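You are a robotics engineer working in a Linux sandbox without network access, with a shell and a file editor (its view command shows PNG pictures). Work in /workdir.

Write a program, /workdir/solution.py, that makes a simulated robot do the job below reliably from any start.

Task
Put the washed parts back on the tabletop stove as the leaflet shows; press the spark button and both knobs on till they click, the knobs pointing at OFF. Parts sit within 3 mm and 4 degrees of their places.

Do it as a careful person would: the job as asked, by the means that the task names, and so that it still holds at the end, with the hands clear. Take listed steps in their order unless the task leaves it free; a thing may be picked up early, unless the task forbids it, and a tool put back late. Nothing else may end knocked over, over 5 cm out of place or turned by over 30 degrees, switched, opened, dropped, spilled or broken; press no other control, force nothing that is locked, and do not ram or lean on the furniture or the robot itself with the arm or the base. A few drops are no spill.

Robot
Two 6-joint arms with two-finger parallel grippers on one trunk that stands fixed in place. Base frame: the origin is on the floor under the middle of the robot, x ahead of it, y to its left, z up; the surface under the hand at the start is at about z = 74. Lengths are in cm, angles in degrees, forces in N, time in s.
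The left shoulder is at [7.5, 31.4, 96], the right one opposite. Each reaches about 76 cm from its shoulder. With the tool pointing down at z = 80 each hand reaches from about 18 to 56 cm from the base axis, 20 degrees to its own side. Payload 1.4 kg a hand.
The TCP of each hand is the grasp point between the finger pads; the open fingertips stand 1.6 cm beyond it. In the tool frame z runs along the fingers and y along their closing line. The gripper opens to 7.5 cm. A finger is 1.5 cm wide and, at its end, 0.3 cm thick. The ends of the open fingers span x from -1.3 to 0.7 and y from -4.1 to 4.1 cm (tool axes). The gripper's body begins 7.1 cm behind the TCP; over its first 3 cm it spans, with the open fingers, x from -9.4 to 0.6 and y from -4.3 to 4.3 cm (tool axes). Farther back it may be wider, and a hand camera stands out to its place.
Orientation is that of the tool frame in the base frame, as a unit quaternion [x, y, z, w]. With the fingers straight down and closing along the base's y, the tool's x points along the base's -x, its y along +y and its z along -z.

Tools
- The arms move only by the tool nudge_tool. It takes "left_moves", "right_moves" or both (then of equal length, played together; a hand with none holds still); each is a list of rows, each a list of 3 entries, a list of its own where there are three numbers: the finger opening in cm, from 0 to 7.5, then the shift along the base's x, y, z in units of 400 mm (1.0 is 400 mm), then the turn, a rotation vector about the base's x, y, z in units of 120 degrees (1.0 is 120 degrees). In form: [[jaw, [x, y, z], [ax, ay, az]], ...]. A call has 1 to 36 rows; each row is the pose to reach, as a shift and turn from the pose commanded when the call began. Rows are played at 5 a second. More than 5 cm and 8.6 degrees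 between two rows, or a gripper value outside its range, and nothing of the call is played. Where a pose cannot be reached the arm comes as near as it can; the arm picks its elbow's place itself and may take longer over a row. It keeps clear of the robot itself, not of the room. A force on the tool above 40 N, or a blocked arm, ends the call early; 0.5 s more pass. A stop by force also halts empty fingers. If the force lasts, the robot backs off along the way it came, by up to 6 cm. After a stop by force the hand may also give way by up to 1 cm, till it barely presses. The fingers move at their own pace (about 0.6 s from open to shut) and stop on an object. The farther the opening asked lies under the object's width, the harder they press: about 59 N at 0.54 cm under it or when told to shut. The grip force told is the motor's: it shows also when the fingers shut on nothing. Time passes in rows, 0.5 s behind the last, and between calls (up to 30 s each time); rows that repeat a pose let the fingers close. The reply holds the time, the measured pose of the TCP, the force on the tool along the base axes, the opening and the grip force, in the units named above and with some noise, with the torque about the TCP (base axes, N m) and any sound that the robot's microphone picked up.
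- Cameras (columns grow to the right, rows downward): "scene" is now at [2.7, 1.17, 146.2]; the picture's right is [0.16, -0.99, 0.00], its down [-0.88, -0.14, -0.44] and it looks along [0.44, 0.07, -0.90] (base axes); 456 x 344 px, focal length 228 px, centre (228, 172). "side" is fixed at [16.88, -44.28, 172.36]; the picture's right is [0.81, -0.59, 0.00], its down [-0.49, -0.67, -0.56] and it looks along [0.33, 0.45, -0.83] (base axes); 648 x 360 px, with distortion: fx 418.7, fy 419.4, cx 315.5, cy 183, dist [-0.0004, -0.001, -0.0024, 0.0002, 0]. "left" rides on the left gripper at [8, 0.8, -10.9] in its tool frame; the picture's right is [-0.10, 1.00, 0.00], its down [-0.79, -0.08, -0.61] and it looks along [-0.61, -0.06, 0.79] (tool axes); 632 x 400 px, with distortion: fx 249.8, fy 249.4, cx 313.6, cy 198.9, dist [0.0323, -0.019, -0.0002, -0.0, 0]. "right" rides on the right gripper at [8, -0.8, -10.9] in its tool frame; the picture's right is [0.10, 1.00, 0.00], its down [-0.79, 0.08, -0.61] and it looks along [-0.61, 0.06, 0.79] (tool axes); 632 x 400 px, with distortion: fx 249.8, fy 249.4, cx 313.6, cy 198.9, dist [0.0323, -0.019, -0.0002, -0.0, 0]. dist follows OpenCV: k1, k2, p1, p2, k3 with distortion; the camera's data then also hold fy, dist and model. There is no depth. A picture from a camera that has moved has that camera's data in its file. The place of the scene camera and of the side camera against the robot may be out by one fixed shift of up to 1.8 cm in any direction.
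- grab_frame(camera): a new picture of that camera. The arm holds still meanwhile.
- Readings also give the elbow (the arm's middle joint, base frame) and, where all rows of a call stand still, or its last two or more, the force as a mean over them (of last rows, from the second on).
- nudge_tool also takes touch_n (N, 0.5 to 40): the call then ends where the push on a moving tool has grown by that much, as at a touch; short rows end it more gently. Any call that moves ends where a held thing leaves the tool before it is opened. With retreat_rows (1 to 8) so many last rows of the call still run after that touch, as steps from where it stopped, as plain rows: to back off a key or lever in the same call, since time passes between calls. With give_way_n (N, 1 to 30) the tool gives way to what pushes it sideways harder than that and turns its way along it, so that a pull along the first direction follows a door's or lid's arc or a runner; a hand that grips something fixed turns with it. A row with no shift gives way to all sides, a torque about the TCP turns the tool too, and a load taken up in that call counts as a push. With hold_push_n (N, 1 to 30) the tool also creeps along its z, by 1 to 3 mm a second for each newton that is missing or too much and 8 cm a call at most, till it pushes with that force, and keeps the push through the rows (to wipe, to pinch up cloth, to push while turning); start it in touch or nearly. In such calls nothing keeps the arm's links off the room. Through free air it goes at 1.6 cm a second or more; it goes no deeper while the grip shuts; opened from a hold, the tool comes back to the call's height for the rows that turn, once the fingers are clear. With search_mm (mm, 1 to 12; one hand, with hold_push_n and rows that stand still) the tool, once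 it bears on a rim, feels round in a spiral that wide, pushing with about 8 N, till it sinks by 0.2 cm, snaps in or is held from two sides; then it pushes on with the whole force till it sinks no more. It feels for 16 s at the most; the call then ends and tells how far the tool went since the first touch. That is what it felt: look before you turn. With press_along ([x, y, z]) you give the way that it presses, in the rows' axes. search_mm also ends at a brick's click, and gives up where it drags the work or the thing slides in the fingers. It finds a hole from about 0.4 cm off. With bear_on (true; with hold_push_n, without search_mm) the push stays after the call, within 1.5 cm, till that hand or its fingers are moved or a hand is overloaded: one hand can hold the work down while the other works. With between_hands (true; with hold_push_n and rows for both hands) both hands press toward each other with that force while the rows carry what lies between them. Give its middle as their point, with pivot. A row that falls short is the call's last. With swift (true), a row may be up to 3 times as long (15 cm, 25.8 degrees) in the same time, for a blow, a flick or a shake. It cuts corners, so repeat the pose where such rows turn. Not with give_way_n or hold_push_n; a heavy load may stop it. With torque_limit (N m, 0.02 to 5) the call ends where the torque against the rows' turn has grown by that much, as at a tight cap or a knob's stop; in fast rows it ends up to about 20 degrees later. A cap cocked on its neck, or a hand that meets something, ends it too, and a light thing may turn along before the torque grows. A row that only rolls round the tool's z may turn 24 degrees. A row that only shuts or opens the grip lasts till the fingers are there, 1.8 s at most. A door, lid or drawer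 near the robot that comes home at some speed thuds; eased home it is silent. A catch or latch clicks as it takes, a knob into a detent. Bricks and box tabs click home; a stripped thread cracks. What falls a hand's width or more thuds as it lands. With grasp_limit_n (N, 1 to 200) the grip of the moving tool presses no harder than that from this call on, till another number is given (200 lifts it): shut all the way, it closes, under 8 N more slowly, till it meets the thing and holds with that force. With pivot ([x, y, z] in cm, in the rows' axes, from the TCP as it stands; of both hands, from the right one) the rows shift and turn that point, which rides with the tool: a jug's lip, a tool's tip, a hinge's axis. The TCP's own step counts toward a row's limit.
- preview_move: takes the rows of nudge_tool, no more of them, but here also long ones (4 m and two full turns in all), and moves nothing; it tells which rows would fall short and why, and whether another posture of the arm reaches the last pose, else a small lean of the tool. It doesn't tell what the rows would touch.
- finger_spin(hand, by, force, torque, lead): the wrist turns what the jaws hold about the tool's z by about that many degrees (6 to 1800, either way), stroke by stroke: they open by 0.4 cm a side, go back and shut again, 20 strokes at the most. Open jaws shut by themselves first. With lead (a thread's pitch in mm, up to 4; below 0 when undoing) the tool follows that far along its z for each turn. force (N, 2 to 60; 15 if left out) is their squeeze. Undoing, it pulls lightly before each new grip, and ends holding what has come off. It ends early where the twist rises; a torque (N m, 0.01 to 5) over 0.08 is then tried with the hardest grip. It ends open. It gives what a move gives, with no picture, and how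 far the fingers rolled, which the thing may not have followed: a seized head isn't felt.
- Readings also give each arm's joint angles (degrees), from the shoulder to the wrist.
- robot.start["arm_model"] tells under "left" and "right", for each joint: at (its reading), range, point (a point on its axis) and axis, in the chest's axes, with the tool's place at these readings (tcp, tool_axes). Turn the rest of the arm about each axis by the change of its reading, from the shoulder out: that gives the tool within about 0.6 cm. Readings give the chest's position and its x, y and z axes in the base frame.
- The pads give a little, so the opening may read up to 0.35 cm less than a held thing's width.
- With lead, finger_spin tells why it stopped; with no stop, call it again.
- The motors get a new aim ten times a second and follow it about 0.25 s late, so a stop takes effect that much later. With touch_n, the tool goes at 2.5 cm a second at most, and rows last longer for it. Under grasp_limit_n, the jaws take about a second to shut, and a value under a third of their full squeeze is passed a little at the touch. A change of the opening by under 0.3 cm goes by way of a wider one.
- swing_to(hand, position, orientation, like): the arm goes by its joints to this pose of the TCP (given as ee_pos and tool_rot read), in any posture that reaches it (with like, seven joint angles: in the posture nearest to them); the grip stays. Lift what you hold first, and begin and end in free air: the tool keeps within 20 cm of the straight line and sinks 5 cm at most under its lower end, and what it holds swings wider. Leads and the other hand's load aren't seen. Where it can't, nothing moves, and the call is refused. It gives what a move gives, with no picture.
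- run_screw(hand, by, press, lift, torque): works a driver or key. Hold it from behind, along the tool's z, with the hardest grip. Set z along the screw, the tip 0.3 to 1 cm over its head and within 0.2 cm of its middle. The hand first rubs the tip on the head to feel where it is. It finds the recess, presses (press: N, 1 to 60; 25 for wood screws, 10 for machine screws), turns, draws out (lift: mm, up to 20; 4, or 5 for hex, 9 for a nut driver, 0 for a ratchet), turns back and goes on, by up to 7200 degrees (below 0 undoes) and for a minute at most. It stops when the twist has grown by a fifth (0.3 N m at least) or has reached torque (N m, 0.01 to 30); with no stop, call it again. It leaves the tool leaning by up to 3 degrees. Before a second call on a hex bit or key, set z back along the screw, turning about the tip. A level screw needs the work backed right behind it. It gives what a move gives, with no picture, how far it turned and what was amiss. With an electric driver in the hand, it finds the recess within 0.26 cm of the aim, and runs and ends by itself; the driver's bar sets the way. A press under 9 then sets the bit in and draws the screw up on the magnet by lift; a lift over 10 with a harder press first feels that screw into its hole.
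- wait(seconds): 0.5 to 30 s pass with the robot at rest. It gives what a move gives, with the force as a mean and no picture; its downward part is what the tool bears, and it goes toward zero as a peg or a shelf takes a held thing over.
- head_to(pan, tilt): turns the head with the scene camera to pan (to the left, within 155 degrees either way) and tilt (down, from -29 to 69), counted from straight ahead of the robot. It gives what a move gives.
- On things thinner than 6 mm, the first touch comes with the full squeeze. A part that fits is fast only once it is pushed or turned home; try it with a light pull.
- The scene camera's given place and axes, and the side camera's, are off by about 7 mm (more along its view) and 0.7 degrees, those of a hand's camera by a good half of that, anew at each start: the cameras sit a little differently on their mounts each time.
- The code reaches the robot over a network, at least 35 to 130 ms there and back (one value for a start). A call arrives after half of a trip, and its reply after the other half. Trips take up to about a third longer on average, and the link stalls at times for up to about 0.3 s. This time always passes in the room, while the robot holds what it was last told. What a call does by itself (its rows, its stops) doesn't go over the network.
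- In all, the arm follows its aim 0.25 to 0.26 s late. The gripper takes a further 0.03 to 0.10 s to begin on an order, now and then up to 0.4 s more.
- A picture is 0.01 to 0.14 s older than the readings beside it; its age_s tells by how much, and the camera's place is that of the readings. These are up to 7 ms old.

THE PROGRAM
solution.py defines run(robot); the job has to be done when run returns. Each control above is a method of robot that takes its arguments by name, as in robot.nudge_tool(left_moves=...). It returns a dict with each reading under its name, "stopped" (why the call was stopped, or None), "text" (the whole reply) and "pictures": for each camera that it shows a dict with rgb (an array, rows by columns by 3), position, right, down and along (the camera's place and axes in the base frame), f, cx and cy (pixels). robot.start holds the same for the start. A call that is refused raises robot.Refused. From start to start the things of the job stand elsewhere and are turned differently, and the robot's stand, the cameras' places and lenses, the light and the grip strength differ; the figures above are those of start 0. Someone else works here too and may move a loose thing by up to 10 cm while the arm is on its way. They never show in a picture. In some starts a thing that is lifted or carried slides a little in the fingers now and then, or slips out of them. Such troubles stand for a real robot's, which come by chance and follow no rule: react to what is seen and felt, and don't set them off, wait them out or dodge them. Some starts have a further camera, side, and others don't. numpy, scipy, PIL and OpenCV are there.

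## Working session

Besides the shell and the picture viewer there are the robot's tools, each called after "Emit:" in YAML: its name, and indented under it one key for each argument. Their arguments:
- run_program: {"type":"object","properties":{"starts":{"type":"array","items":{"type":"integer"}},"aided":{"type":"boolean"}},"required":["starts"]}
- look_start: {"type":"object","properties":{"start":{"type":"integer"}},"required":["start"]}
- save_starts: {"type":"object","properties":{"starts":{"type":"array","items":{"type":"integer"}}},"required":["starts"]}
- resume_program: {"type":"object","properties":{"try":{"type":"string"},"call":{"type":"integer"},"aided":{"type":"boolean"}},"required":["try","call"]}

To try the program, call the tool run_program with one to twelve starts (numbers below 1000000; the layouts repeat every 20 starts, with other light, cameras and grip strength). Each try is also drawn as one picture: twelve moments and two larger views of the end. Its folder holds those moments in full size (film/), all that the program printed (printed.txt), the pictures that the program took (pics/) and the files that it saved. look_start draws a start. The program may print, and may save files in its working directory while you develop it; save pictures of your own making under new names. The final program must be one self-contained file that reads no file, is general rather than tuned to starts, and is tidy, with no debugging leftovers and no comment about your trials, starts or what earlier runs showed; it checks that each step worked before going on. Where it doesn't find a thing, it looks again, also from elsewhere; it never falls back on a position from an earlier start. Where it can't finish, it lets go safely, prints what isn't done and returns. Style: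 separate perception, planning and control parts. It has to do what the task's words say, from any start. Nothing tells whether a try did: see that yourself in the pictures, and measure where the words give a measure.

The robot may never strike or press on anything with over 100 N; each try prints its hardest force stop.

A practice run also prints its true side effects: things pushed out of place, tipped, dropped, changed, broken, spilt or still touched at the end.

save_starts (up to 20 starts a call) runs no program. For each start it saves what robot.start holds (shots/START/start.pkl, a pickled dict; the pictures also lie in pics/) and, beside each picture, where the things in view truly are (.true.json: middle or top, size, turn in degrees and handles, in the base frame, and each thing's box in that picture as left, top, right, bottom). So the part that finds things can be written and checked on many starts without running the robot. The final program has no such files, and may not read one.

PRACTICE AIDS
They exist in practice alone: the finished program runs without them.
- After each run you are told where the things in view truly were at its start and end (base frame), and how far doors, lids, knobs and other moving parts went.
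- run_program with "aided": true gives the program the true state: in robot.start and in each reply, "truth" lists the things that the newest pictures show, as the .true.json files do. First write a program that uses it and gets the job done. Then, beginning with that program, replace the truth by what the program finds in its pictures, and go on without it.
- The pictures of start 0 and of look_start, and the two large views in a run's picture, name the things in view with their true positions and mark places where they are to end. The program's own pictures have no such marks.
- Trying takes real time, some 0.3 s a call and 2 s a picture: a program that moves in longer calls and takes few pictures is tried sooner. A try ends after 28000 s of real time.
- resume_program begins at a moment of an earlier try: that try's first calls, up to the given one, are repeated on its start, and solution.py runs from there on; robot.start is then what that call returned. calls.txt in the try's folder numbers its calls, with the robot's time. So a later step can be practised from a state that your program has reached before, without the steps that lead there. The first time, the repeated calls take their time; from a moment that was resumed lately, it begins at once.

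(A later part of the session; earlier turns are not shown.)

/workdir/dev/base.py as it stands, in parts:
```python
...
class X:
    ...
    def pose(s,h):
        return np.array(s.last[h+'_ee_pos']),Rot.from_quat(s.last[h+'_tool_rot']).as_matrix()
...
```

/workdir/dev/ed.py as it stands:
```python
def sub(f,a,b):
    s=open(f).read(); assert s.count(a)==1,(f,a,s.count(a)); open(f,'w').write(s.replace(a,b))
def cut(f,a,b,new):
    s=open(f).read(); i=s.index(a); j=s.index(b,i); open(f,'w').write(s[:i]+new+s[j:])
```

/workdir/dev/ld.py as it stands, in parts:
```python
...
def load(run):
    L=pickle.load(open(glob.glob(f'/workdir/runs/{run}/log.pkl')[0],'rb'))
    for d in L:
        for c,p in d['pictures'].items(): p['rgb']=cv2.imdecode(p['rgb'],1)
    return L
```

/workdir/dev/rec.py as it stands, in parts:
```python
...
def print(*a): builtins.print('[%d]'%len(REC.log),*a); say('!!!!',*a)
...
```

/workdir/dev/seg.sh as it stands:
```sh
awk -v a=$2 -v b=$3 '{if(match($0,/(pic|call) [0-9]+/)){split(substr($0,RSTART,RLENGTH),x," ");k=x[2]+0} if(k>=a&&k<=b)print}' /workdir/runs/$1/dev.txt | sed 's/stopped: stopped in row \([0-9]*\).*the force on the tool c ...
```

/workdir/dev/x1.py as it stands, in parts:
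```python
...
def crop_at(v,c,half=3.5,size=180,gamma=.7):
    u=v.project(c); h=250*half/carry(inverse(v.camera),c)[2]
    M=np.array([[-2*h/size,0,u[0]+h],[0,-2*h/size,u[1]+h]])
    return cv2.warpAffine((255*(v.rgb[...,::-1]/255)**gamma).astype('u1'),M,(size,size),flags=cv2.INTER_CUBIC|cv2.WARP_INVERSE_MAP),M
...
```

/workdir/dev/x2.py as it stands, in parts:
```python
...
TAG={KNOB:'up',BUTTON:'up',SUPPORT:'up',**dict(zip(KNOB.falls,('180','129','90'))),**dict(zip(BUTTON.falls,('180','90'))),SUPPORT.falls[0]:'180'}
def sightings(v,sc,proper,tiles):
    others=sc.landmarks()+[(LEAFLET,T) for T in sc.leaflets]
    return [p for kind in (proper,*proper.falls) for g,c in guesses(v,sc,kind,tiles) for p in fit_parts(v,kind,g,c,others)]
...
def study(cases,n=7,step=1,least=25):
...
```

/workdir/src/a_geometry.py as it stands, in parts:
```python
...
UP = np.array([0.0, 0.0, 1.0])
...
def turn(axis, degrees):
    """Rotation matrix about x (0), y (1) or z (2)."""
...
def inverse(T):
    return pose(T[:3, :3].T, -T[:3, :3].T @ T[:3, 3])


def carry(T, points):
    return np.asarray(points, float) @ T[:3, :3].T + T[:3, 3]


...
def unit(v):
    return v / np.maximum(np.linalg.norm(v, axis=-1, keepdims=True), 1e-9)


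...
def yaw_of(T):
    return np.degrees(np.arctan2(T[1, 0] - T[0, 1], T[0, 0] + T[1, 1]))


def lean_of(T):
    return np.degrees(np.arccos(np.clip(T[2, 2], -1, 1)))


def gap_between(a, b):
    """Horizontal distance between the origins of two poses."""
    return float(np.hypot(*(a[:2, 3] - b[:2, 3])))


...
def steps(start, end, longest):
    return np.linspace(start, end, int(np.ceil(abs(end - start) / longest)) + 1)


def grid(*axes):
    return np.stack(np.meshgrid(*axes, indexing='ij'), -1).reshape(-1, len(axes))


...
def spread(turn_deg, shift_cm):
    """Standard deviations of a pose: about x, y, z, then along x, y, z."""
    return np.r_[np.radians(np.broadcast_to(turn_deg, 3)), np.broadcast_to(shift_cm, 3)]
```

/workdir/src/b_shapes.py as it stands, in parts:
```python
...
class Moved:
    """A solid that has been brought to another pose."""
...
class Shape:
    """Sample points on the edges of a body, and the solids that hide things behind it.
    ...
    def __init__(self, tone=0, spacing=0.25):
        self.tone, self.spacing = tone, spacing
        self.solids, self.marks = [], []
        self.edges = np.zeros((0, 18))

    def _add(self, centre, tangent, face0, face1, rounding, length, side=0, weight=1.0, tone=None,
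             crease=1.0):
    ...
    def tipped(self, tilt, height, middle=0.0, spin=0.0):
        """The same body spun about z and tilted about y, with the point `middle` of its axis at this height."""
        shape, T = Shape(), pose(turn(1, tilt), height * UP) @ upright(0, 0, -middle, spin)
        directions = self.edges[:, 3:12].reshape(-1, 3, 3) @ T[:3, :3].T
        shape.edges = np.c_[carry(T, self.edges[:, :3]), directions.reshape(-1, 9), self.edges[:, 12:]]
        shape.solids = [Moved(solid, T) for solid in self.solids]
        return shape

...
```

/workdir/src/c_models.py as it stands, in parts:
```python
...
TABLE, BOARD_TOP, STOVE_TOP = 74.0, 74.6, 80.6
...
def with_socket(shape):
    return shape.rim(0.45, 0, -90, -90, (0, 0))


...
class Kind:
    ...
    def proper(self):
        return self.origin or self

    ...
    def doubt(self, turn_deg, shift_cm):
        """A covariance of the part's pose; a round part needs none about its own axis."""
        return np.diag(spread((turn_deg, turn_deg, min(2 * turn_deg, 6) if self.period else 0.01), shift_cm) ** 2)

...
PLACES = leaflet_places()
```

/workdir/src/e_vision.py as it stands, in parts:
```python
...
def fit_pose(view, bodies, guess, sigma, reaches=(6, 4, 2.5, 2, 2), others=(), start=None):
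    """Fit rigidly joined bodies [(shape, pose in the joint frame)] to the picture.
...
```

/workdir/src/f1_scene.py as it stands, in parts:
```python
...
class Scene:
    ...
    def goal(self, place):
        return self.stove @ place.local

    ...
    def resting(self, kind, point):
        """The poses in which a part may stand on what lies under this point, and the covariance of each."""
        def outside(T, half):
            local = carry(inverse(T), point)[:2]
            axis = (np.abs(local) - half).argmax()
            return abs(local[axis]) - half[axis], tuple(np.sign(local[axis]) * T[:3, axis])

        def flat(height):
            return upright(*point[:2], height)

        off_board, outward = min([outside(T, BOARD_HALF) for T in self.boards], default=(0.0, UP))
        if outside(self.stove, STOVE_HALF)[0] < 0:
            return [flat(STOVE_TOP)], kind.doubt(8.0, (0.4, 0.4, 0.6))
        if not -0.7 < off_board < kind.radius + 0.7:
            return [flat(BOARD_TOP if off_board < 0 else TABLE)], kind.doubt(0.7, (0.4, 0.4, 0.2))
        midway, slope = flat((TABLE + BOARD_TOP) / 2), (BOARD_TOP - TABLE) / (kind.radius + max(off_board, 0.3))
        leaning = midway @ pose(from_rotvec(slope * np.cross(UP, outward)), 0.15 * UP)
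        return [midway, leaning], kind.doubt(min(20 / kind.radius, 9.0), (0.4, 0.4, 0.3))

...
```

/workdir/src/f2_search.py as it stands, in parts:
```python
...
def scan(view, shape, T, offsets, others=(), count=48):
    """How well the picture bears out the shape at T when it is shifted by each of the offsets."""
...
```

Emit:
run_program:
  starts: [0,1,2,3,4,5]
  aided: true

```text
start 0: the program ran to its end; ended at 525 s after 312 calls; force stops 0; side effects: none; picture: runs/036_start0/film.png
truly, at the start (base frame, cm): tabletop stove middle [43.8, 12.5, 78.3], turned -90.0 degrees; drip pan middle [55.5, 53.6, 75.3], turned -92.0 degrees; pan support middle [36.2, 54.3, 77.3], turned -92.0 degrees; large burner head middle [59.0, 38.8, 75.7], turned -92.0 degrees; large flame ring middle [51.5, -36.5, 75.1], turned 146.0 degrees; large burner cap middle [41.0, 39.4, 75.3], turned -92.0 degrees; drip pan middle [65.3, -30.0, 75.2], turned -91.0 degrees; pan support middle [34.8, -32.9, 77.3], turned 81.0 degrees; small burner head middle [64.4, -13.6, 75.5], turned 126.0 degrees; small flame ring middle [50.0, 39.1, 75.2], turned -92.0 degrees; small burner cap middle [49.8, -26.1, 75.3], turned -145.0 degrees; stove knob middle [33.4, 36.7, 76.0], turned 76.0 degrees; stove knob middle [29.1, -17.6, 76.0], turned -71.0 degrees; spark button middle [49.2, -19.7, 75.6], turned -35.0 degrees; teal draining board middle [45.8, 48.2, 74.3], turned -92.0 degrees; green draining board middle [46.1, -22.2, 74.3], turned -90.0 degrees
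truly, at the end (base frame, cm): tabletop stove middle [43.8, 12.5, 78.3], turned -90.0 degrees; drip pan middle [55.5, 53.6, 75.3], turned -92.0 degrees; pan support middle [36.2, 54.3, 77.3], turned -92.0 degrees; large burner head middle [59.0, 38.8, 75.7], turned -92.0 degrees; large flame ring middle [51.5, -36.5, 75.1], turned 146.0 degrees; large burner cap middle [41.0, 39.4, 75.3], turned -92.0 degrees; drip pan middle [65.3, -30.0, 75.2], turned -91.0 degrees; pan support middle [34.8, -32.9, 77.3], turned 81.0 degrees; small burner head middle [64.4, -13.6, 75.5], turned 126.0 degrees; small flame ring middle [50.0, 39.1, 75.2], turned -92.0 degrees; small burner cap middle [49.8, -26.1, 75.3], turned -145.0 degrees; stove knob middle [34.4, 22.0, 82.0], turned -88.0 degrees; stove knob middle [34.3, 3.0, 82.0], turned -88.0 degrees; spark button middle [34.4, 12.5, 81.6], turned 36.0 degrees; teal draining board middle [45.8, 48.2, 74.3], turned -92.0 degrees; green draining board middle [46.1, -22.2, 74.3], turned -90.0 degrees
[68] test: tipped stove knob () by 110 -> 129 seen [(75,)]
[70] the overturned stove knob is not where it was; trying again
[95] righted stove knob (115,) by 115 -> 0 seen [()]
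[151] test: tipped stove knob () by 110 -> 129 seen [(115,)]
[173] test: tipped stove knob (115,) by 51 -> None seen [(145,)]
[194] righted stove knob (145,) by 125 -> 0 seen [()]
[233] test: tipped spark button () by 90 -> 88 seen [(85,)]
[244] the overturned spark button cannot be put down as it is held; trying again
[245] the overturned spark button cannot be put down as it is held; trying again
[282] righted spark button (85,) by 85 -> 0 seen [()]
[313] All parts are in their places.

start 1: the program ran to its end; ended at 1317 s after 965 calls; force stops 0; side effects: none; picture: runs/036_start1/film.png
truly, at the start (base frame, cm): tabletop stove middle [40.7, 18.0, 78.3], turned -90.0 degrees; drip pan middle [51.5, 57.8, 75.3], turned -91.0 degrees; pan support middle [32.2, 58.0, 77.3], turned -91.0 degrees; large burner head middle [55.3, 43.1, 75.7], turned -91.0 degrees; large flame ring middle [67.5, -12.4, 74.6], turned 30.0 degrees; large burner cap middle [37.3, 43.3, 75.3], turned -91.0 degrees; drip pan middle [54.5, -30.7, 75.3], turned -31.0 degrees; pan support middle [30.4, -31.3, 77.3], turned -16.0 degrees; small burner head middle [52.9, -11.0, 75.7], turned -109.0 degrees; small flame ring middle [46.3, 43.2, 75.2], turned -91.0 degrees; small burner cap middle [41.6, -10.6, 75.3], turned 179.0 degrees; stove knob middle [29.0, 41.9, 76.0], turned 24.0 degrees; stove knob middle [30.4, -7.1, 76.0], turned -152.0 degrees; spark button middle [32.5, -12.5, 75.6], turned -170.0 degrees; green draining board middle [39.7, -17.3, 74.3], turned -88.0 degrees; teal draining board middle [41.9, 52.2, 74.3], turned -91.0 degrees
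truly, at the end (base frame, cm): tabletop stove middle [40.6, 18.0, 78.3], turned -90.0 degrees; drip pan middle [51.5, 57.8, 75.3], turned -91.0 degrees; pan support middle [32.2, 58.0, 77.3], turned -91.0 degrees; large burner head middle [55.3, 43.1, 75.7], turned -91.0 degrees; large flame ring middle [67.5, -12.4, 74.6], turned 30.0 degrees; large burner cap middle [37.3, 43.3, 75.3], turned -91.0 degrees; drip pan middle [54.5, -30.7, 75.3], turned -31.0 degrees; pan support middle [30.3, -31.3, 77.3], turned -16.0 degrees; small burner head middle [52.9, -11.0, 75.7], turned -109.0 degrees; small flame ring middle [46.3, 43.2, 75.2], turned -91.0 degrees; small burner cap middle [41.5, -10.6, 75.3], turned 179.0 degrees; stove knob middle [31.2, 27.5, 82.0], turned -88.0 degrees; stove knob middle [31.2, 8.5, 82.0], turned -92.0 degrees; spark button middle [32.1, 23.1, 81.6], turned 169.0 degrees; teal draining board middle [41.9, 52.2, 74.3], turned -91.0 degrees; sauced tortilla middle [55.2, -64.6, 75.9]
[49] test: tipped stove knob () by 90 -> 90 seen [(75,)]
[55] the fingers did not get round the overturned stove knob; trying again
[63] the overturned stove knob is not where it was; trying again
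[83] righted stove knob (75,) by 75 -> 0 seen [()]
[143] test: tipped stove knob () by 110 -> 129 seen [(75,)]
[147] the overturned stove knob is not where it was; trying again
[168] righted stove knob (115,) by 115 -> 0 seen [()]
[209] test: tipped spark button () by 90 -> 90 seen [(85,)]
[228] test: tipped spark button (85,) by 80 -> 180 seen [()]
[296] the spark button does not go home; trying again
[351] the spark button does not go home; trying again
[427] the spark button does not go home; trying again
[491] the spark button does not go home; trying again
[593] the spark button does not go home; trying again
[670] the spark button does not go home; trying again
[760] the spark button does not go home; trying again
[823] the spark button does not go home; trying again
[897] the spark button does not go home; trying again
[960] the spark button does not go home; trying again
[966] Not done: spark button.

start 2: the program ran to its end; ended at 657 s after 400 calls; force stops 0; side effects: none; picture: runs/036_start2/film.png
truly, at the start (base frame, cm): tabletop stove middle [45.7, 3.0, 78.3], turned -90.0 degrees; drip pan middle [56.6, 43.4, 75.3], turned -91.0 degrees; pan support middle [37.3, 43.7, 77.3], turned -91.0 degrees; large burner head middle [60.3, 28.6, 75.7], turned -91.0 degrees; large flame ring middle [50.6, -23.2, 75.2], turned -90.0 degrees; large burner cap middle [42.3, 28.9, 75.3], turned -91.0 degrees; drip pan middle [53.8, -42.3, 75.3], turned -76.0 degrees; pan support middle [36.3, -37.9, 77.3], turned -90.0 degrees; small burner head middle [69.5, -27.7, 75.1], turned 7.0 degrees; small flame ring middle [51.3, 28.8, 75.2], turned -91.0 degrees; small burner cap middle [40.6, -26.8, 75.3], turned 33.0 degrees; stove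 knob middle [30.5, 26.3, 76.0], turned 70.0 degrees; stove knob middle [29.3, -20.7, 76.0], turned -30.0 degrees; spark button middle [46.1, -30.4, 75.6], turned -90.0 degrees; teal draining board middle [47.0, 37.8, 74.3], turned -91.0 degrees; green draining board middle [46.1, -32.2, 74.3], turned -90.0 degrees
truly, at the end (base frame, cm): tabletop stove middle [45.7, 3.0, 78.3], turned -90.0 degrees; drip pan middle [56.6, 43.4, 75.3], turned -91.0 degrees; pan support middle [37.3, 43.7, 77.3], turned -91.0 degrees; large burner head middle [60.3, 28.6, 75.7], turned -91.0 degrees; large flame ring middle [50.6, -23.2, 75.2], turned -90.0 degrees; large burner cap middle [42.3, 28.9, 75.3], turned -91.0 degrees; drip pan middle [53.8, -42.3, 75.3], turned -76.0 degrees; pan support middle [36.3, -37.9, 77.3], turned -90.0 degrees; small burner head middle [69.5, -27.7, 75.1], turned 7.0 degrees; small flame ring middle [51.3, 28.8, 75.2], turned -91.0 degrees; small burner cap middle [40.6, -26.8, 75.3], turned 33.0 degrees; stove knob middle [36.2, 12.5, 82.0], turned -91.0 degrees; stove knob middle [36.2, -6.5, 82.0], turned -91.0 degrees; spark button middle [36.2, 3.0, 81.6], turned 77.0 degrees; teal draining board middle [47.0, 37.8, 74.3], turned -91.0 degrees; green draining board middle [46.1, -32.2, 74.3], turned -90.0 degrees
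[68] test: tipped stove knob () by 110 -> 129 seen [(115,)]
[86] righted stove knob (115,) by 105 -> 0 seen [()]
[143] test: tipped stove knob () by 110 -> 129 seen [(115,)]
[163] test: tipped stove knob (115,) by 51 -> 180 seen [(145,)]
[195] righted stove knob (145,) by 125 -> 0 seen [()]
[237] test: tipped spark button () by 90 -> 88 seen [(85,)]
[259] test: tipped spark button (85,) by 80 -> 180 seen [(90,)]
[277] righted spark button (90,) by 90 -> 90 seen [(85,)]
[297] righted spark button (85,) by 85 -> 180 seen [(90,)]
[315] righted spark button (90,) by 90 -> 88 seen [(85,)]
[329] the overturned spark button cannot be put down as it is held; trying again
[330] the overturned spark button cannot be put down as it is held; trying again
[346] the spark button may lie another way up; trying again
[372] righted spark button (85,) by 85 -> 0 seen [()]
[401] All parts are in their places.

start 3: the program ran to its end; ended at 529 s after 315 calls; force stops 0; side effects: none; picture: runs/036_start3/film.png
truly, at the start (base frame, cm): tabletop stove middle [45.7, 18.0, 78.3], turned -90.0 degrees; drip pan middle [55.6, 58.9, 75.3], turned -90.0 degrees; pan support middle [36.3, 58.9, 77.3], turned -90.0 degrees; large burner head middle [59.6, 44.2, 75.7], turned -90.0 degrees; large flame ring middle [50.0, -7.3, 75.2], turned 63.0 degrees; large burner cap middle [41.6, 44.2, 75.3], turned -90.0 degrees; drip pan middle [54.6, -29.4, 75.3], turned 91.0 degrees; pan support middle [36.7, -23.4, 77.3], turned -92.0 degrees; small burner head middle [71.3, -13.2, 75.1], turned -39.0 degrees; small flame ring middle [50.6, 44.2, 75.2], turned -90.0 degrees; small burner cap middle [59.6, -8.0, 75.3], turned -103.0 degrees; stove knob middle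 [31.5, 45.6, 76.0], turned 147.0 degrees; stove knob middle [29.7, -7.1, 76.0], turned -82.0 degrees; spark button middle [41.8, -11.9, 75.6], turned -178.0 degrees; teal draining board middle [46.1, 53.2, 74.3], turned -90.0 degrees; green draining board middle [46.7, -18.0, 74.3], turned -92.0 degrees
truly, at the end (base frame, cm): tabletop stove middle [45.7, 18.0, 78.3], turned -90.0 degrees; drip pan middle [55.6, 58.9, 75.3], turned -90.0 degrees; pan support middle [36.3, 58.9, 77.3], turned -90.0 degrees; large burner head middle [59.6, 44.2, 75.7], turned -90.0 degrees; large flame ring middle [50.0, -7.3, 75.2], turned 63.0 degrees; large burner cap middle [41.6, 44.2, 75.3], turned -90.0 degrees; drip pan middle [54.6, -29.4, 75.3], turned 91.0 degrees; pan support middle [36.7, -23.4, 77.3], turned -92.0 degrees; small burner head middle [71.3, -13.2, 75.1], turned -39.0 degrees; small flame ring middle [50.6, 44.2, 75.2], turned -90.0 degrees; small burner cap middle [59.6, -8.0, 75.3], turned -103.0 degrees; stove knob middle [36.2, 27.5, 82.0], turned -89.0 degrees; stove knob middle [36.2, 8.5, 82.0], turned -89.0 degrees; spark button middle [36.2, 18.0, 81.6], turned -170.0 degrees; teal draining board middle [46.1, 53.2, 74.3], turned -90.0 degrees; green draining board middle [46.7, -18.0, 74.3], turned -92.0 degrees
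[46] test: tipped stove knob () by 90 -> 90 seen [(75,)]
[52] the fingers did not get round the overturned stove knob; trying again
[71] righted stove knob (75,) by 75 -> 0 seen [()]
[127] test: tipped stove knob () by 110 -> 129 seen [(115,)]
[148] test: tipped stove knob (115,) by 51 -> 180 seen [(145,)]
[167] righted stove knob (145,) by 125 -> 0 seen [()]
[208] test: tipped spark button () by 90 -> 90 seen [(85,)]
[219] the overturned spark button cannot be put down as it is held; trying again
[220] the overturned spark button cannot be put down as it is held; trying again
[248] the overturned spark button cannot be put down as it is held; trying again
[249] the overturned spark button cannot be put down as it is held; trying again
[281] righted spark button (85,) by 75 -> 0 seen []
[316] All parts are in their places.

start 4: the program ran to its end; ended at 583 s after 320 calls; force stops 0; side effects: none; picture: runs/036_start4/film.png
truly, at the start (base frame, cm): tabletop stove middle [42.9, 2.3, 78.3], turned -88.0 degrees; drip pan middle [55.9, 43.8, 75.3], turned -88.0 degrees; pan support middle [36.6, 43.0, 77.3], turned -88.0 degrees; large burner head middle [60.5, 29.3, 75.7], turned -88.0 degrees; large flame ring middle [50.6, -23.2, 75.2], turned -90.0 degrees; large burner cap middle [42.5, 28.5, 75.3], turned -88.0 degrees; drip pan middle [57.0, -45.1, 75.3], turned 44.0 degrees; pan support middle [38.0, -39.1, 77.3], turned 88.0 degrees; small burner head middle [59.0, -29.8, 75.7], turned 5.0 degrees; small flame ring middle [51.5, 28.9, 75.2], turned -88.0 degrees; small burner cap middle [38.7, -24.9, 75.3], turned -169.0 degrees; stove knob middle [33.9, 30.4, 76.0], turned 140.0 degrees; stove knob middle [30.4, -24.9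, 76.0], turned -126.0 degrees; spark button middle [49.0, -29.0, 75.6], turned -89.0 degrees; teal draining board middle [46.7, 37.7, 74.3], turned -88.0 degrees; green draining board middle [46.1, -32.2, 74.3], turned -90.0 degrees
truly, at the end (base frame, cm): tabletop stove middle [42.9, 2.3, 78.3], turned -88.0 degrees; drip pan middle [55.9, 43.8, 75.3], turned -88.0 degrees; pan support middle [36.6, 43.0, 77.3], turned -88.0 degrees; large burner head middle [60.5, 29.3, 75.7], turned -88.0 degrees; large flame ring middle [50.6, -23.2, 75.2], turned -90.0 degrees; large burner cap middle [42.5, 28.5, 75.3], turned -88.0 degrees; drip pan middle [57.0, -45.1, 75.3], turned 44.0 degrees; pan support middle [38.0, -39.1, 77.3], turned 88.0 degrees; small burner head middle [59.0, -29.8, 75.7], turned 5.0 degrees; small flame ring middle [51.5, 28.9, 75.2], turned -88.0 degrees; small burner cap middle [38.7, -24.9, 75.3], turned -169.0 degrees; stove knob middle [33.1, 11.5, 82.0], turned -90.0 degrees; stove knob middle [33.7, -7.5, 82.0], turned -87.0 degrees; spark button middle [33.4, 2.0, 81.6], turned -74.0 degrees; teal draining board middle [46.7, 37.7, 74.3], turned -88.0 degrees; green draining board middle [46.1, -32.2, 74.3], turned -90.0 degrees
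[64] test: tipped stove knob () by 120 -> 129 seen [(115,)]
[84] righted stove knob (115,) by 105 -> 0 seen []
[90] the overturned stove knob is out of reach; trying again
[150] test: tipped stove knob () by 110 -> 129 seen [(115,)]
[167] test: tipped stove knob (115,) by 51 -> 180 seen [(145,)]
[187] righted stove knob (145,) by 125 -> 0 seen [(115,)]
[217] the overturned stove knob cannot be put down as it is held; trying again
[218] the overturned stove knob cannot be put down as it is held; trying again
[232] the stove knob may lie another way up; trying again
[275] test: tipped spark button () by 90 -> 90 seen [(85,)]
[293] righted spark button (85,) by 85 -> 0 seen [()]
[321] All parts are in their places.

start 5: the program ran to its end; ended at 487 s after 266 calls; force stops 0; side effects: none; picture: runs/036_start5/film.png
truly, at the start (base frame, cm): tabletop stove middle [50.2, 7.7, 78.3], turned -91.0 degrees; drip pan middle [60.6, 48.9, 75.3], turned -90.0 degrees; pan support middle [41.3, 48.9, 77.3], turned -90.0 degrees; large burner head middle [64.6, 34.2, 75.7], turned -90.0 degrees; large flame ring middle [55.6, -18.6, 75.2], turned -86.0 degrees; large burner cap middle [46.6, 34.2, 75.3], turned -90.0 degrees; drip pan middle [65.7, -32.0, 75.3], turned -14.0 degrees; pan support middle [42.3, -34.3, 77.3], turned -86.0 degrees; small burner head middle [65.6, -16.1, 75.7], turned 96.0 degrees; small flame ring middle [55.6, 34.2, 75.2], turned -90.0 degrees; small burner cap middle [47.7, -20.6, 75.3], turned 47.0 degrees; stove knob middle [34.0, 36.1, 76.0], turned -134.0 degrees; stove knob middle [34.6, -22.8, 76.0], turned 61.0 degrees; spark button middle [51.6, -26.1, 75.6], turned -86.0 degrees; green draining board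 middle [51.7, -27.9, 74.3], turned -86.0 degrees; teal draining board middle [51.1, 43.2, 74.3], turned -90.0 degrees
truly, at the end (base frame, cm): tabletop stove middle [50.2, 7.7, 78.3], turned -91.0 degrees; drip pan middle [60.6, 48.9, 75.3], turned -90.0 degrees; pan support middle [41.3, 48.9, 77.3], turned -90.0 degrees; large burner head middle [64.6, 34.2, 75.7], turned -90.0 degrees; large flame ring middle [55.6, -18.6, 75.2], turned -86.0 degrees; large burner cap middle [46.6, 34.2, 75.3], turned -90.0 degrees; drip pan middle [65.7, -32.0, 75.3], turned -14.0 degrees; pan support middle [42.3, -34.3, 77.3], turned -86.0 degrees; small burner head middle [65.6, -16.1, 75.7], turned 96.0 degrees; small flame ring middle [55.6, 34.2, 75.2], turned -90.0 degrees; small burner cap middle [47.7, -20.6, 75.3], turned 47.0 degrees; stove knob middle [40.9, 17.3, 82.0], turned -91.0 degrees; stove knob middle [40.7, -1.7, 82.0], turned -92.0 degrees; spark button middle [40.8, 7.8, 81.6], turned 145.0 degrees; teal draining board middle [51.1, 43.2, 74.3], turned -90.0 degrees; green draining board middle [51.7, -27.9, 74.3], turned -86.0 degrees
[68] test: tipped stove knob () by 120 -> 129 seen [(115,)]
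[90] test: tipped stove knob (115,) by 51 -> 180 seen [(145,)]
[108] righted stove knob (145,) by 125 -> 0 seen [()]
[146] test: tipped stove knob () by 90 -> 90 seen [(75,)]
[148] the stove knob may lie another way up; trying again
[170] righted stove knob (75,) by 75 -> 0 seen [()]
[209] test: tipped spark button () by 90 -> 90 seen [(85,)]
[228] righted spark button (85,) by 85 -> 0 seen [(90,)]
[234] the spark button may lie another way up; trying again
[267] All parts are in their places.
```

```bash
cd /workdir && sh dev/seg.sh 036_start0 233 246 | cut -c1-190; echo; sh dev/seg.sh 036_start3 44 53 | cut -c1-190; echo;  sh dev/seg.sh 036_start3 236 249 | cut -c1-190; echo; sh dev/seg.sh 036_start4 84 96 | cut -c1-190 | grep -v "^   pic"; echo; sh dev/seg.sh 036_start4 185 218 | cut -c1-190 | grep -v "^   pic"
```

```text
pic 234 r 0.95/1073 | rk button 0.87,0.87/189 [-0.2  0.9  0.3 | 0.07  0.09 -0.14] at 35.93 -1.93 80.44 l0.2 y-139.8 TRUE [35.8, -2.1] y126.0 t88 z80.2 
     misfit 0.02 -0.15 0.2
     misfit 0.15 -0.13 179.4
     misfit 0.02 -0.15 0.2
pic 236 r 0.93/939 | rk button 0.89,0.89/189 [-0.2  0.9  0.0 |-0.06 -0.03 -0.10] at 35.87 -1.96 80.50 l0.9 y-139.8 TRUE [35.8, -2.1] y126.0 t88 z80.2 
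   call 237 right {'touch_n': 10} F [-0.2, 0.3, 0.4] w 3.94 
pic 238 r 0.92/765 | rk button 0.81,0.81/176 [-0.1  0.3  0.0 |-0.02 -0.05 -0.06] at 35.86 -2.01 80.54 l1.2 y-139.8 TRUE [35.8, -2.1] y126.0 t88 z80.2 
   jaws 0.0 -> 2.01
pic 241 r 0.92/988 | rk button 0.89,0.89/135 [-0.6  0.1  0.3 |-0.04 -0.02  0.02] at 35.76 -2.08 82.90 l1.8 y-139.5 TRUE [35.8, -2.1] y126.0 t88 z82.5 
pic 243 r 0.95/1665 | rk button 0.74,0.95/135 [-11.6 -7.7 -1.6 |-0.06  0.25 -1.29] at 34.94 -0.66 88.83 l70.8 y128.2 TRUE [35.7, -1.8] y-23.0 t5 z89.1 
!!!! the overturned spark button cannot be put down as it is held; trying again
!!!! the overturned spark button cannot be put down as it is held; trying again

pic 45 l 0.93/908
     admit overturned stove knob(75,) m1.37 at 38.7 31.7 81.4 l3 y101 TRUE [38.2, 31.8] y-169.0 t90 z80.1
!!!! test: tipped stove knob () by 90 -> 90 seen [(75,)]
== left stove knob left cost 2.0 lean 29 twist 0 from [38.7 31.7 81.4] [39.6  2.8 81.1]
pic 47 l 0.95/965 | tove knob 0.75,0.76/189 [ 0.8  1.2  0.7 |-0.01 -0.06 -0.02] at 38.70 31.62 81.36 l2.8 y101.2 TRUE [38.2, 31.8] y-169.0 t90 z80.1 
     misfit 0.01 -0.02 1.0
     misfit 0.26 0.02 180.0
     misfit 0.01 -0.02 1.0
pic 49 l 0.94/955 | tove knob 0.71,0.71/209 [ 0.3  0.7  0.1 | 0.00 -0.01 -0.09] at 38.70 31.61 81.27 l2.9 y101.3 TRUE [38.2, 31.8] y-169.0 t90 z80.1 
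   call 50 left {'touch_n': 10} F [0.6, 0.5, 0.5] w 5.56 
pic 51 l 0.98/904 | tove knob 0.73,0.73/260 [ 0.2  2.4 -0.1 |-0.01 -0.02 -0.14] at 38.69 31.59 81.12 l3.5 y101.1 TRUE [38.2, 31.8] y-169.0 t90 z80.1 
!!!! the fingers did not get round the overturned stove knob; trying again
== left stove knob left cost 2.4 lean 32 twist 0 from [38.7 31.6 81.1] [38.  25.5 81.1]

pic 236 l 0.91/991 | rk button 0.90,0.90/184 [ 0.7 -0.4  0.0 |-0.03  0.04 -0.01] at 39.13 4.20 80.59 l5.3 y161.3 TRUE [38.8, 3.5] y-110.0 t88 z80.2 
   call 237 left {'touch_n': 10} F [-1.4, 0.9, 0.9] w 4.02 
pic 238 l 0.82/940 | rk button 0.89,0.89/187 [-1.0 -0.2 -0.1 |-0.02 -0.03 -0.00] at 39.11 4.17 80.60 l4.7 y161.1 TRUE [38.8, 3.5] y-110.0 t88 z80.2 
   jaws 0.0 -> 2.06
pic 244 l 0.91/994 | rk button 0.90,0.90/139 [-0.1 -0.4  0.2 |-0.03  0.01 -0.01] at 39.05 4.20 83.01 l4.4 y161.2 TRUE [38.8, 3.5] y-110.0 t88 z82.6 
pic 247 l 0.96/1240 | rk button 0.70,0.90/139 [18.4  1.8  1.3 | 0.06 -0.22 -1.12] at 38.25 31.86 89.32 l66.1 y-87.0 TRUE [37.8, 32.4] y-25.0 t8 z89.3 
!!!! the overturned spark button cannot be put down as it is held; trying again
!!!! the overturned spark button cannot be put down as it is held; trying again

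pic 87 l 0.98/709
     admit small flame ring m1.61 at 52.2 27.8 74.7 l0 y0 TRUE [51.5, 28.9] y-88.0 t0 z74.6
     admit overturned stove knob(75,) m1.00 at 54.9 21.2 74.3 l2 y93 TRUE [35.0, 6.9] y50.0 t0 z80.6
   LOSE overturned stove knob [54.9 21.2 74.3] 4
pic 89 l 0.98/637
     admit small flame ring m1.62 at 52.2 27.7 74.7 l0 y0 TRUE [51.5, 28.9] y-88.0 t0 z74.6
     admit overturned stove knob(75,) m1.01 at 49.4 20.8 74.2 l5 y92 TRUE [35.0, 6.9] y50.0 t0 z80.6
== left stove knob left cost inf lean 48 twist 0 from [49.4 20.8 74.2] [36.9  4.3 81.1]
!!!! the overturned stove knob is out of reach; trying again
   LOSE overturned stove knob [49.4 20.8 74.2] 4
pic 92 l 0.97/838
     admit large burner head m1.58 at 61.3 28.2 74.7 l0 y-0 TRUE [60.5, 29.3] y-88.0 t0 z74.6
     admit stove knob m1.32 at 35.7 5.8 80.7 l1 y-39 TRUE [35.0, 6.9] y50.0 t0 z80.6
     admit stove knob m1.52 at 35.7 5.8 80.7 l0 y141 TRUE [35.0, 6.9] y50.0 t0 z80.6
== left stove knob right cost 1.6 lean 15 twist 0 from [35.7  5.8 80.7] direct
pic 96 r 0.98/1147 | tove knob 0.94,0.94/297 [-0.4  0.3  0.8 |-0.02  0.01 -0.06] at 35.67 5.77 80.60 l0.7 y141.4 TRUE [35.0, 6.9] y50.0 t0 z80.6 
     misfit 0.01 -0.01 0.1
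     misfit 0.01 -0.01 0.1

pic 186 r 0.97/1404
     admit stove knob m1.38 at 35.3 -3.8 80.5 l0 y-10 TRUE [34.6, -2.6] y-101.0 t0 z80.6
     admit overturned stove knob(145,) m1.38 at 35.4 -3.6 79.2 l7 y0 TRUE [34.6, -2.6] y-101.0 t0 z80.6
     admit overturned stove knob(115,) m1.40 at 34.9 -4.6 79.8 l31 y65 TRUE [34.6, -2.6] y-101.0 t0 z80.6
!!!! righted stove knob (145,) by 125 -> 0 seen [(115,)]
== right stove knob right cost 7.6 lean 7 twist 0 from [34.9 -4.6 79.8] [35.  15.4 80.6]
pic 188 r 0.99/974 | tove knob 0.82,0.83/194 [ 0.1 -0.1 -0.1 |-0.01 -0.08 -0.02] at 34.89 -4.71 79.74 l31.4 y65.0 TRUE [34.6, -2.6] y-101.0 t0 z80.6 
     misfit 0.24 -0.49 14.6
     misfit 0.24 -0.49 14.6
pic 190 r 0.99/859 | tove knob 0.57,0.68/213 [ 0.4  0.4 -2.4 |-0.10 -0.19 -0.19] at 34.79 -4.90 80.41 l31.2 y62.8 TRUE [34.6, -2.6] y-101.0 t0 z80.6 
   call 191 right {'touch_n': 10} F [-1.7, -2.4, 0.5] w 5.6 
pic 192 r 0.98/783 | tove knob 0.50,0.50/283 [ 0.7 -0.2 -0.8 |-0.05 -0.09 -0.03] at 34.74 -4.99 80.57 l30.5 y62.1 TRUE [34.6, -2.6] y-101.0 t0 z80.6 
   jaws 0.0 -> 3.56
pic 199 r 0.99/843 | tove knob 0.52,0.75/242 [-17.6  9.9 -2.0 |-0.04 -0.03 -0.57] at 34.66 -5.10 82.27 l50.5 y60.1 TRUE [34.7, -2.7] y-101.0 t0 z82.8 
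pic 201 r 0.95/1140 | tove knob 0.71,0.70/250 [-0.0 -0.4  0.1 | 0.02 -0.02  0.01] at 34.96 14.93 82.76 l0.5 y89.8 TRUE [34.3, 15.5] y-63.0 t50 z82.4 
   call 202 right {'touch_n': 8} F [1.6, 0.2, 3.6] w 3.56 
   jaws 5.6 -> 5.57
pic 205 r 0.92/887 | tove knob 0.46,0.56/265 [ 0.0  0.0  0.0 | 0.00  0.00  0.00] at 34.98 15.37 80.60 l0.0 y90.0 TRUE [34.3, 17.6] y-74.0 t0 z80.6 NOT THERE
== right stove knob left cost 5.5 lean 65 twist 0 from [35.  15.4 80.6] [34.2 13.7 82.3]
pic 209 l 0.89/1140 | tove knob 0.61,0.49/274 [-0.8 -0.5 -3.7 | 0.01  0.91 -0.69] at 34.99 16.27 79.91 l0.9 y86.3 TRUE [34.3, 17.6] y-74.0 t0 z80.6 
     misfit 0.00 0.00 0.0
pic 211 l 0.80/893 | tove knob 0.52,0.55/298 [-0.9 -0.5  0.3 | 0.06  0.17 -0.38] at 35.05 16.44 80.22 l2.0 y86.6 TRUE [34.3, 17.6] y-74.0 t0 z80.6 
   call 212 left {'touch_n': 10} F [-0.7, -0.1, -0.3] w 5.59 
pic 213 l 0.66/415 DIS | tove knob 0.49,0.57/353 [ 0.1  0.3 -0.1 |-0.03  0.04 -0.03] at 35.02 16.48 80.57 l1.8 y86.5 TRUE [34.3, 17.6] y-74.0 t0 z80.6 
   jaws 0.0 -> 3.57
pic 216 l 0.90/861 | tove knob 0.58,0.75/320 [-45.6  2.8 -0.7 |-0.02 -0.64  1.07] at 35.04 15.76 83.99 l47.4 y85.9 TRUE [34.5, 17.6] y-76.0 t0 z82.9 
!!!! the overturned stove knob cannot be put down as it is held; trying again
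!!!! the overturned stove knob cannot be put down as it is held; trying again
```

```bash
cd /workdir && cat > dev/x3.py <<'E'
exec(open('/workdir/dev/x2.py').read().split("if __name__=='__main__':\n    study")[0])
study([('036_start1','spark button',225,238),('036_start1','spark button',358,380),('036_start2','spark button',256,268),('036_start2','spark button',274,286),('036_start2','spark button',294,306),('036_start5','spark button',225,242),('036_start4','stove knob',184,196)],n=7,least=-1)
E
OMP_NUM_THREADS=1 python dev/x3.py
```

```text
1 227 t180 up:1.41/y0 | far  1s
1 232 t180 180:1.54/y-0 up:1.52/y-0 90:1.15/y131 90:1.12/y37 | far  2s
1 234 t180 180:1.58/y-0 up:1.52/y-0 90:1.23/y-62 | far  1s
1 236 t180 up:1.55/y0 180:1.50/y0 90:1.16/y130 | far  2s
1 361 t180 180:1.56/y0 up:1.48/y-0 90:1.11/y115 | far  1s
1 363 t180 180:1.53/y0 up:1.50/y0 | far  1s
1 365 t180 up:1.53/y0 180:1.46/y0 90:1.07/y77 | far  1s
1 367 t180 180:1.48/y-0 up:1.47/y0 90:1.13/y82 | far  1s
2 258 t180 180:1.61/y0 up:1.55/y-0 90:1.09/y11 | far  1s
2 260 t180  | far  1s
2 262 t180  | far  1s
2 264 t180  | far  0s
2 276 t90 90:1.56/y131 90:1.53/y-50 up:1.44/y-0 180:1.35/y-0 | far  1s
2 278 t90 up:1.49/y-0 90:1.48/y-50 90:1.46/y130 180:1.30/y0 | far  1s
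2 280 t90 90:1.53/y-50 90:1.47/y129 up:1.41/y0 180:1.27/y0 | far  1s
2 282 t90 90:1.47/y-51 90:1.26/y126 180:1.13/y-0 up:1.03/y-0 | far  1s
2 296 t180 180:1.60/y0 up:1.54/y-0 90:1.18/y-12 | far  2s
2 298 t180  | far  1s
2 300 t180  | far  1s
2 302 t180  | far  0s
5 227 t0 180:1.24/y0 | far  1s
5 229 t0  | far  2s
5 233 t0 180:1.34/y0 90:1.32/y-126 up:1.29/y-0 90:1.22/y55 | far  2s
5 236 t0 up:1.57/y-0 180:1.25/y-0 | far  1s
5 240 t0 90:1.34/y124 180:1.30/y-0 90:1.28/y-53 up:1.13/y0 | far  2s
5 242 t0 180:1.33/y-0 90:1.28/y122 90:1.17/y-62 up:1.01/y0 | far  2s
4 186 t0 90:1.07/y-102 180:1.04/y0 90:0.89/y86 | far 129:1.40 180:1.38 8s
4 186 t0 129:1.40/y65 180:1.38/y0 up:1.38/y-10 | far 90:1.07 90:1.06 7s
4 188 t0 180:1.38/y-0 129:1.36/y68 90:1.01/y-101 | far  2s
4 190 t0 up:1.45/y-10 129:1.31/y57 180:1.19/y0 90:1.08/y-94 | far  3s
4 192 t0 up:1.44/y-11 180:1.32/y0 129:1.15/y90 90:0.96/y-109 | far 90:0.82 2s
```

View /workdir/v/a.png

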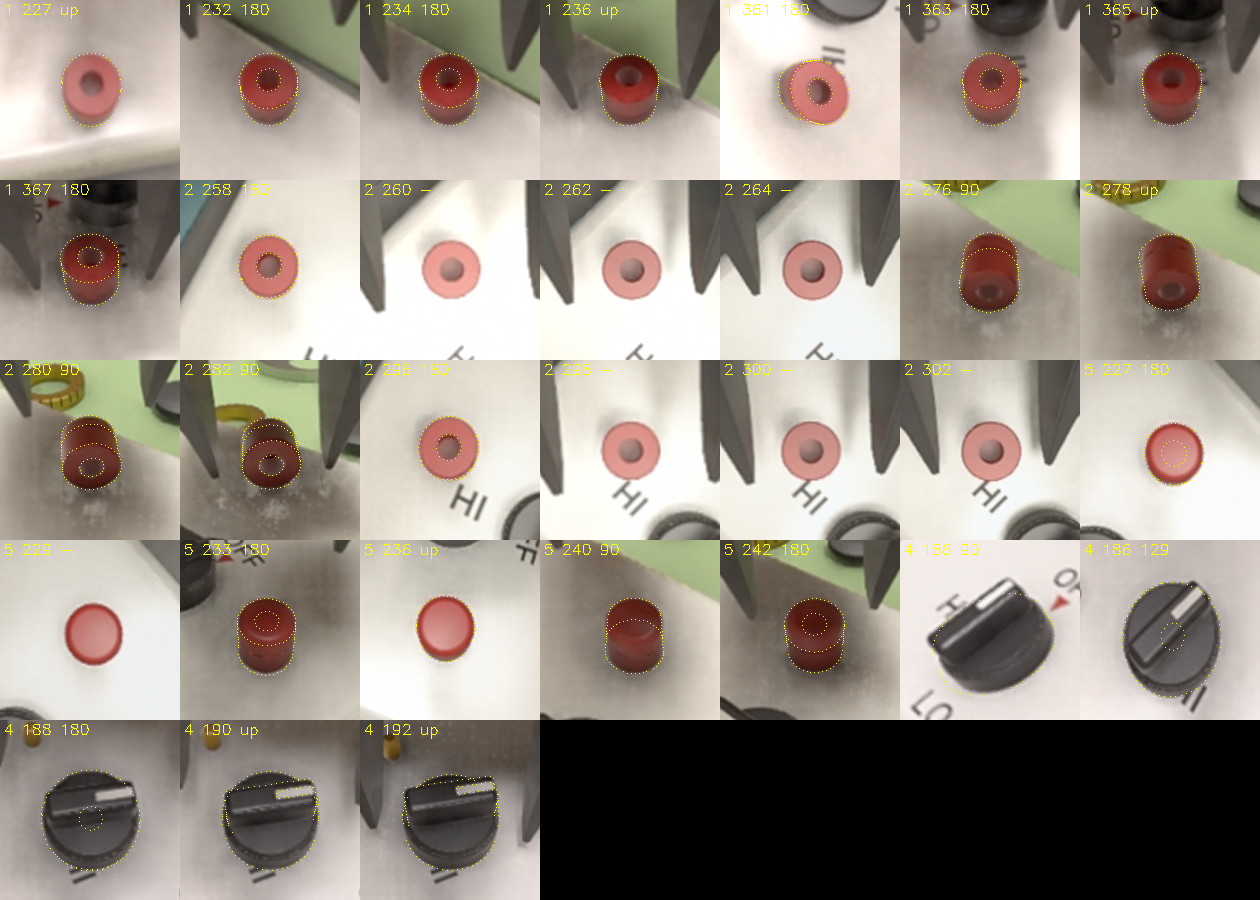

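```bash
cd /workdir && python - <<'E'
exec(open('dev/ed.py').read())
f='src/b_shapes.py'
sub(f,'''        self.edges = np.zeros((0, 18))
''','''        self.edges = np.zeros((0, 18))
        self.frame = np.eye(4)    # in which it was built, if it has been tipped since
''')
sub(f,'''        shape.solids = [Moved(solid, T) for solid in self.solids]
''','''        shape.solids, shape.frame = [Moved(solid, T) for solid in self.solids], T
''')
f='src/f1_scene.py'
sub(f,'''            return [flat(STOVE_TOP)], kind.doubt(8.0, (0.4, 0.4, 0.6))
        if not -0.7 < off_board < kind.radius + 0.7:
            return [flat(BOARD_TOP if off_board < 0 else TABLE)], kind.doubt(0.7, (0.4, 0.4, 0.2))
''','''            clear = all(gap_between(flat(0), self.goal(place)) > kind.radius + place.kind.radius for place in PLACES)
            return [flat(STOVE_TOP)], steady if clear else kind.doubt(8.0, (0.4, 0.4, 0.6))
        if not -0.7 < off_board < kind.radius + 0.7:
            return [flat(BOARD_TOP if off_board < 0 else TABLE)], steady
''')
sub(f,'''        off_board, outward = min(''','''        steady = kind.doubt(0.7, (0.4, 0.4, 0.2))
        off_board, outward = min(''')
E
cat > dev/x5.py <<'E'
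"""socket scores"""
exec(open('/workdir/dev/x2.py').read().split("if __name__=='__main__':\n    study")[0])
SOCKET=with_socket(Shape(spacing=.1))
def socket(v,p):
    T=p.pose@p.kind.shape.frame; c=unit(carry(inverse(T),v.camera[:3,3]))[2]
    if c>0: T=T@pose(turn(1,180),p.kind.proper.height*UP)
    off=grid(*[steps(-.2,.2,.1)]*2,[0.0])@T[:3,:3].T
    return c,fit_pose(v,[(SOCKET,pose())],T,spread(0.01,0.1),(3,2,2)).support,scan(v,SOCKET,T,off).max()
R=[]
name=sys.argv[1]
for run in sys.argv[3:]:
    for k,v,sc,tiles,c,t in tipped(run,name,40,520,far=30,least=-1):
        if (name=='stove knob' or run=='036_start1') and t['tilt']<25 and k%3: continue
        if any(gap_between(pose(position=c),sc.goal(pl))<1 for pl in PLACES): continue
        tile=np.array([[*c[:2],STOVE_TOP if c[2]>79 else 74.3]]); sc.parts=[]
        P=[p for p in sightings(v,sc,BYNAME[name],tile) if np.hypot(*(p.pose[:3,3]-c)[:2])<2.5]
        R.append((run,k,t['tilt'],t['yaw'],[(TAG[p.kind],p.merit,yaw_of(p.pose),lean_of(p.pose),*socket(v,p)) for p in P],crop_at(v,c)[0]))
pickle.dump(R,open('/tmp/%s.pkl'%sys.argv[2],'wb'))
E
time (OMP_NUM_THREADS=1 python dev/x5.py "spark button" sb 036_start{0,1,2,3,4,5} 034_start2{0,1,3,4} & OMP_NUM_THREADS=1 python dev/x5.py "stove knob" sk 036_start{0,1,2,3,4,5} 034_start1015; wait)
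```

```text
real	4m22.762s
user	6m32.646s
sys	0m7.922s
```

```bash
cd /workdir && cat > dev/x6.py <<'E'
import pickle,numpy as np,collections
for f in ('sb','sk'):
    R=pickle.load(open(f'/tmp/{f}.pkl','rb')); print(f,len(R))
    lab=lambda t:'up' if t<25 else '180' if t>165 else '129' if 120<t<138 else '90' if 80<t<100 else None
    S=collections.defaultdict(list)
    for run,k,t,y,P,im in R:
        Q=[p for p in P if p[0]==lab(t)]
        if Q:
            p=max(Q,key=lambda p:p[1])
            if abs(p[4])>.35: S[lab(t),p[4]>0].append(p[5:7])
    for a,b in S.items(): print(a,len(b),np.percentile(b,[0,5,25,50,75,95,100],axis=0).T.round(2).tolist())
    S=collections.defaultdict(list)
    for run,k,t,y,P,im in R:
        for p in P:
            if lab(t) and p[0]!=lab(t) and p[4]<-.35 and p[1]>1.1: S[lab(t),p[0]].append(p[5:7])
    for a,b in S.items(): print(' wrong',a,len(b),np.percentile(b,[0,5,25,50,75,95,100],axis=0).T.round(2).tolist())
E
python dev/x6.py
```

```text
sb 258
('up', np.True_) 157 [[0.03, 0.05, 0.13, 0.22, 0.35, 0.44, 0.52], [0.2, 0.27, 0.33, 0.39, 0.5, 0.62, 0.79]]
('90', np.True_) 36 [[0.08, 0.12, 0.24, 0.34, 0.39, 0.46, 0.5], [0.17, 0.19, 0.24, 0.29, 0.57, 0.74, 0.76]]
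('180', np.False_) 17 [[0.59, 0.6, 0.86, 0.99, 1.0, 1.0, 1.0], [0.57, 0.74, 0.91, 0.95, 0.97, 0.97, 0.98]]
('90', np.False_) 16 [[0.6, 0.66, 0.79, 0.91, 0.93, 0.95, 0.97], [0.68, 0.72, 0.75, 0.8, 0.83, 0.86, 0.9]]
 wrong ('up', '180') 166 [[0.03, 0.08, 0.18, 0.29, 0.39, 0.49, 0.59], [0.17, 0.23, 0.32, 0.37, 0.48, 0.63, 0.8]]
 wrong ('up', '90') 97 [[0.06, 0.14, 0.22, 0.32, 0.45, 0.78, 0.83], [0.33, 0.36, 0.48, 0.57, 0.61, 0.66, 0.68]]
 wrong ('90', '180') 17 [[0.31, 0.33, 0.41, 0.48, 0.56, 0.74, 0.78], [0.24, 0.29, 0.37, 0.41, 0.46, 0.57, 0.65]]
sk 146
('up', np.True_) 37 [[0.29, 0.34, 0.43, 0.49, 0.56, 0.7, 0.82], [0.22, 0.25, 0.31, 0.34, 0.41, 0.7, 0.74]]
('129', np.False_) 23 [[0.59, 0.61, 0.78, 0.85, 0.96, 0.97, 0.98], [0.46, 0.47, 0.58, 0.7, 0.83, 0.86, 0.9]]
('90', np.True_) 7 [[0.19, 0.2, 0.28, 0.34, 0.46, 0.55, 0.55], [0.23, 0.24, 0.29, 0.33, 0.34, 0.36, 0.36]]
('90', np.False_) 3 [[0.37, 0.38, 0.39, 0.41, 0.42, 0.42, 0.42], [0.34, 0.34, 0.35, 0.36, 0.37, 0.38, 0.39]]
('129', np.True_) 3 [[0.42, 0.42, 0.43, 0.43, 0.45, 0.46, 0.46], [0.39, 0.39, 0.39, 0.4, 0.43, 0.45, 0.46]]
('180', np.False_) 37 [[0.24, 0.62, 0.9, 0.96, 0.98, 0.98, 0.99], [0.62, 0.67, 0.76, 0.85, 0.95, 0.96, 0.96]]
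 wrong ('up', '180') 8 [[0.18, 0.2, 0.23, 0.29, 0.43, 0.45, 0.45], [0.23, 0.25, 0.28, 0.3, 0.32, 0.38, 0.4]]
 wrong ('up', '90') 1 [[0.69, 0.69, 0.69, 0.69, 0.69, 0.69, 0.69], [0.56, 0.56, 0.56, 0.56, 0.56, 0.56, 0.56]]
 wrong ('90', '129') 7 [[0.28, 0.29, 0.33, 0.36, 0.41, 0.44, 0.45], [0.32, 0.32, 0.33, 0.36, 0.39, 0.43, 0.44]]
 wrong ('180', '129') 8 [[0.9, 0.91, 0.92, 0.95, 0.97, 0.97, 0.97], [0.67, 0.67, 0.69, 0.76, 0.82, 0.89, 0.93]]
 wrong ('up', '129') 6 [[0.16, 0.17, 0.21, 0.29, 0.35, 0.46, 0.5], [0.22, 0.22, 0.24, 0.29, 0.34, 0.4, 0.42]]
 wrong ('129', '180') 2 [[0.76, 0.77, 0.77, 0.78, 0.78, 0.79, 0.79], [0.59, 0.59, 0.61, 0.62, 0.64, 0.65, 0.65]]
```

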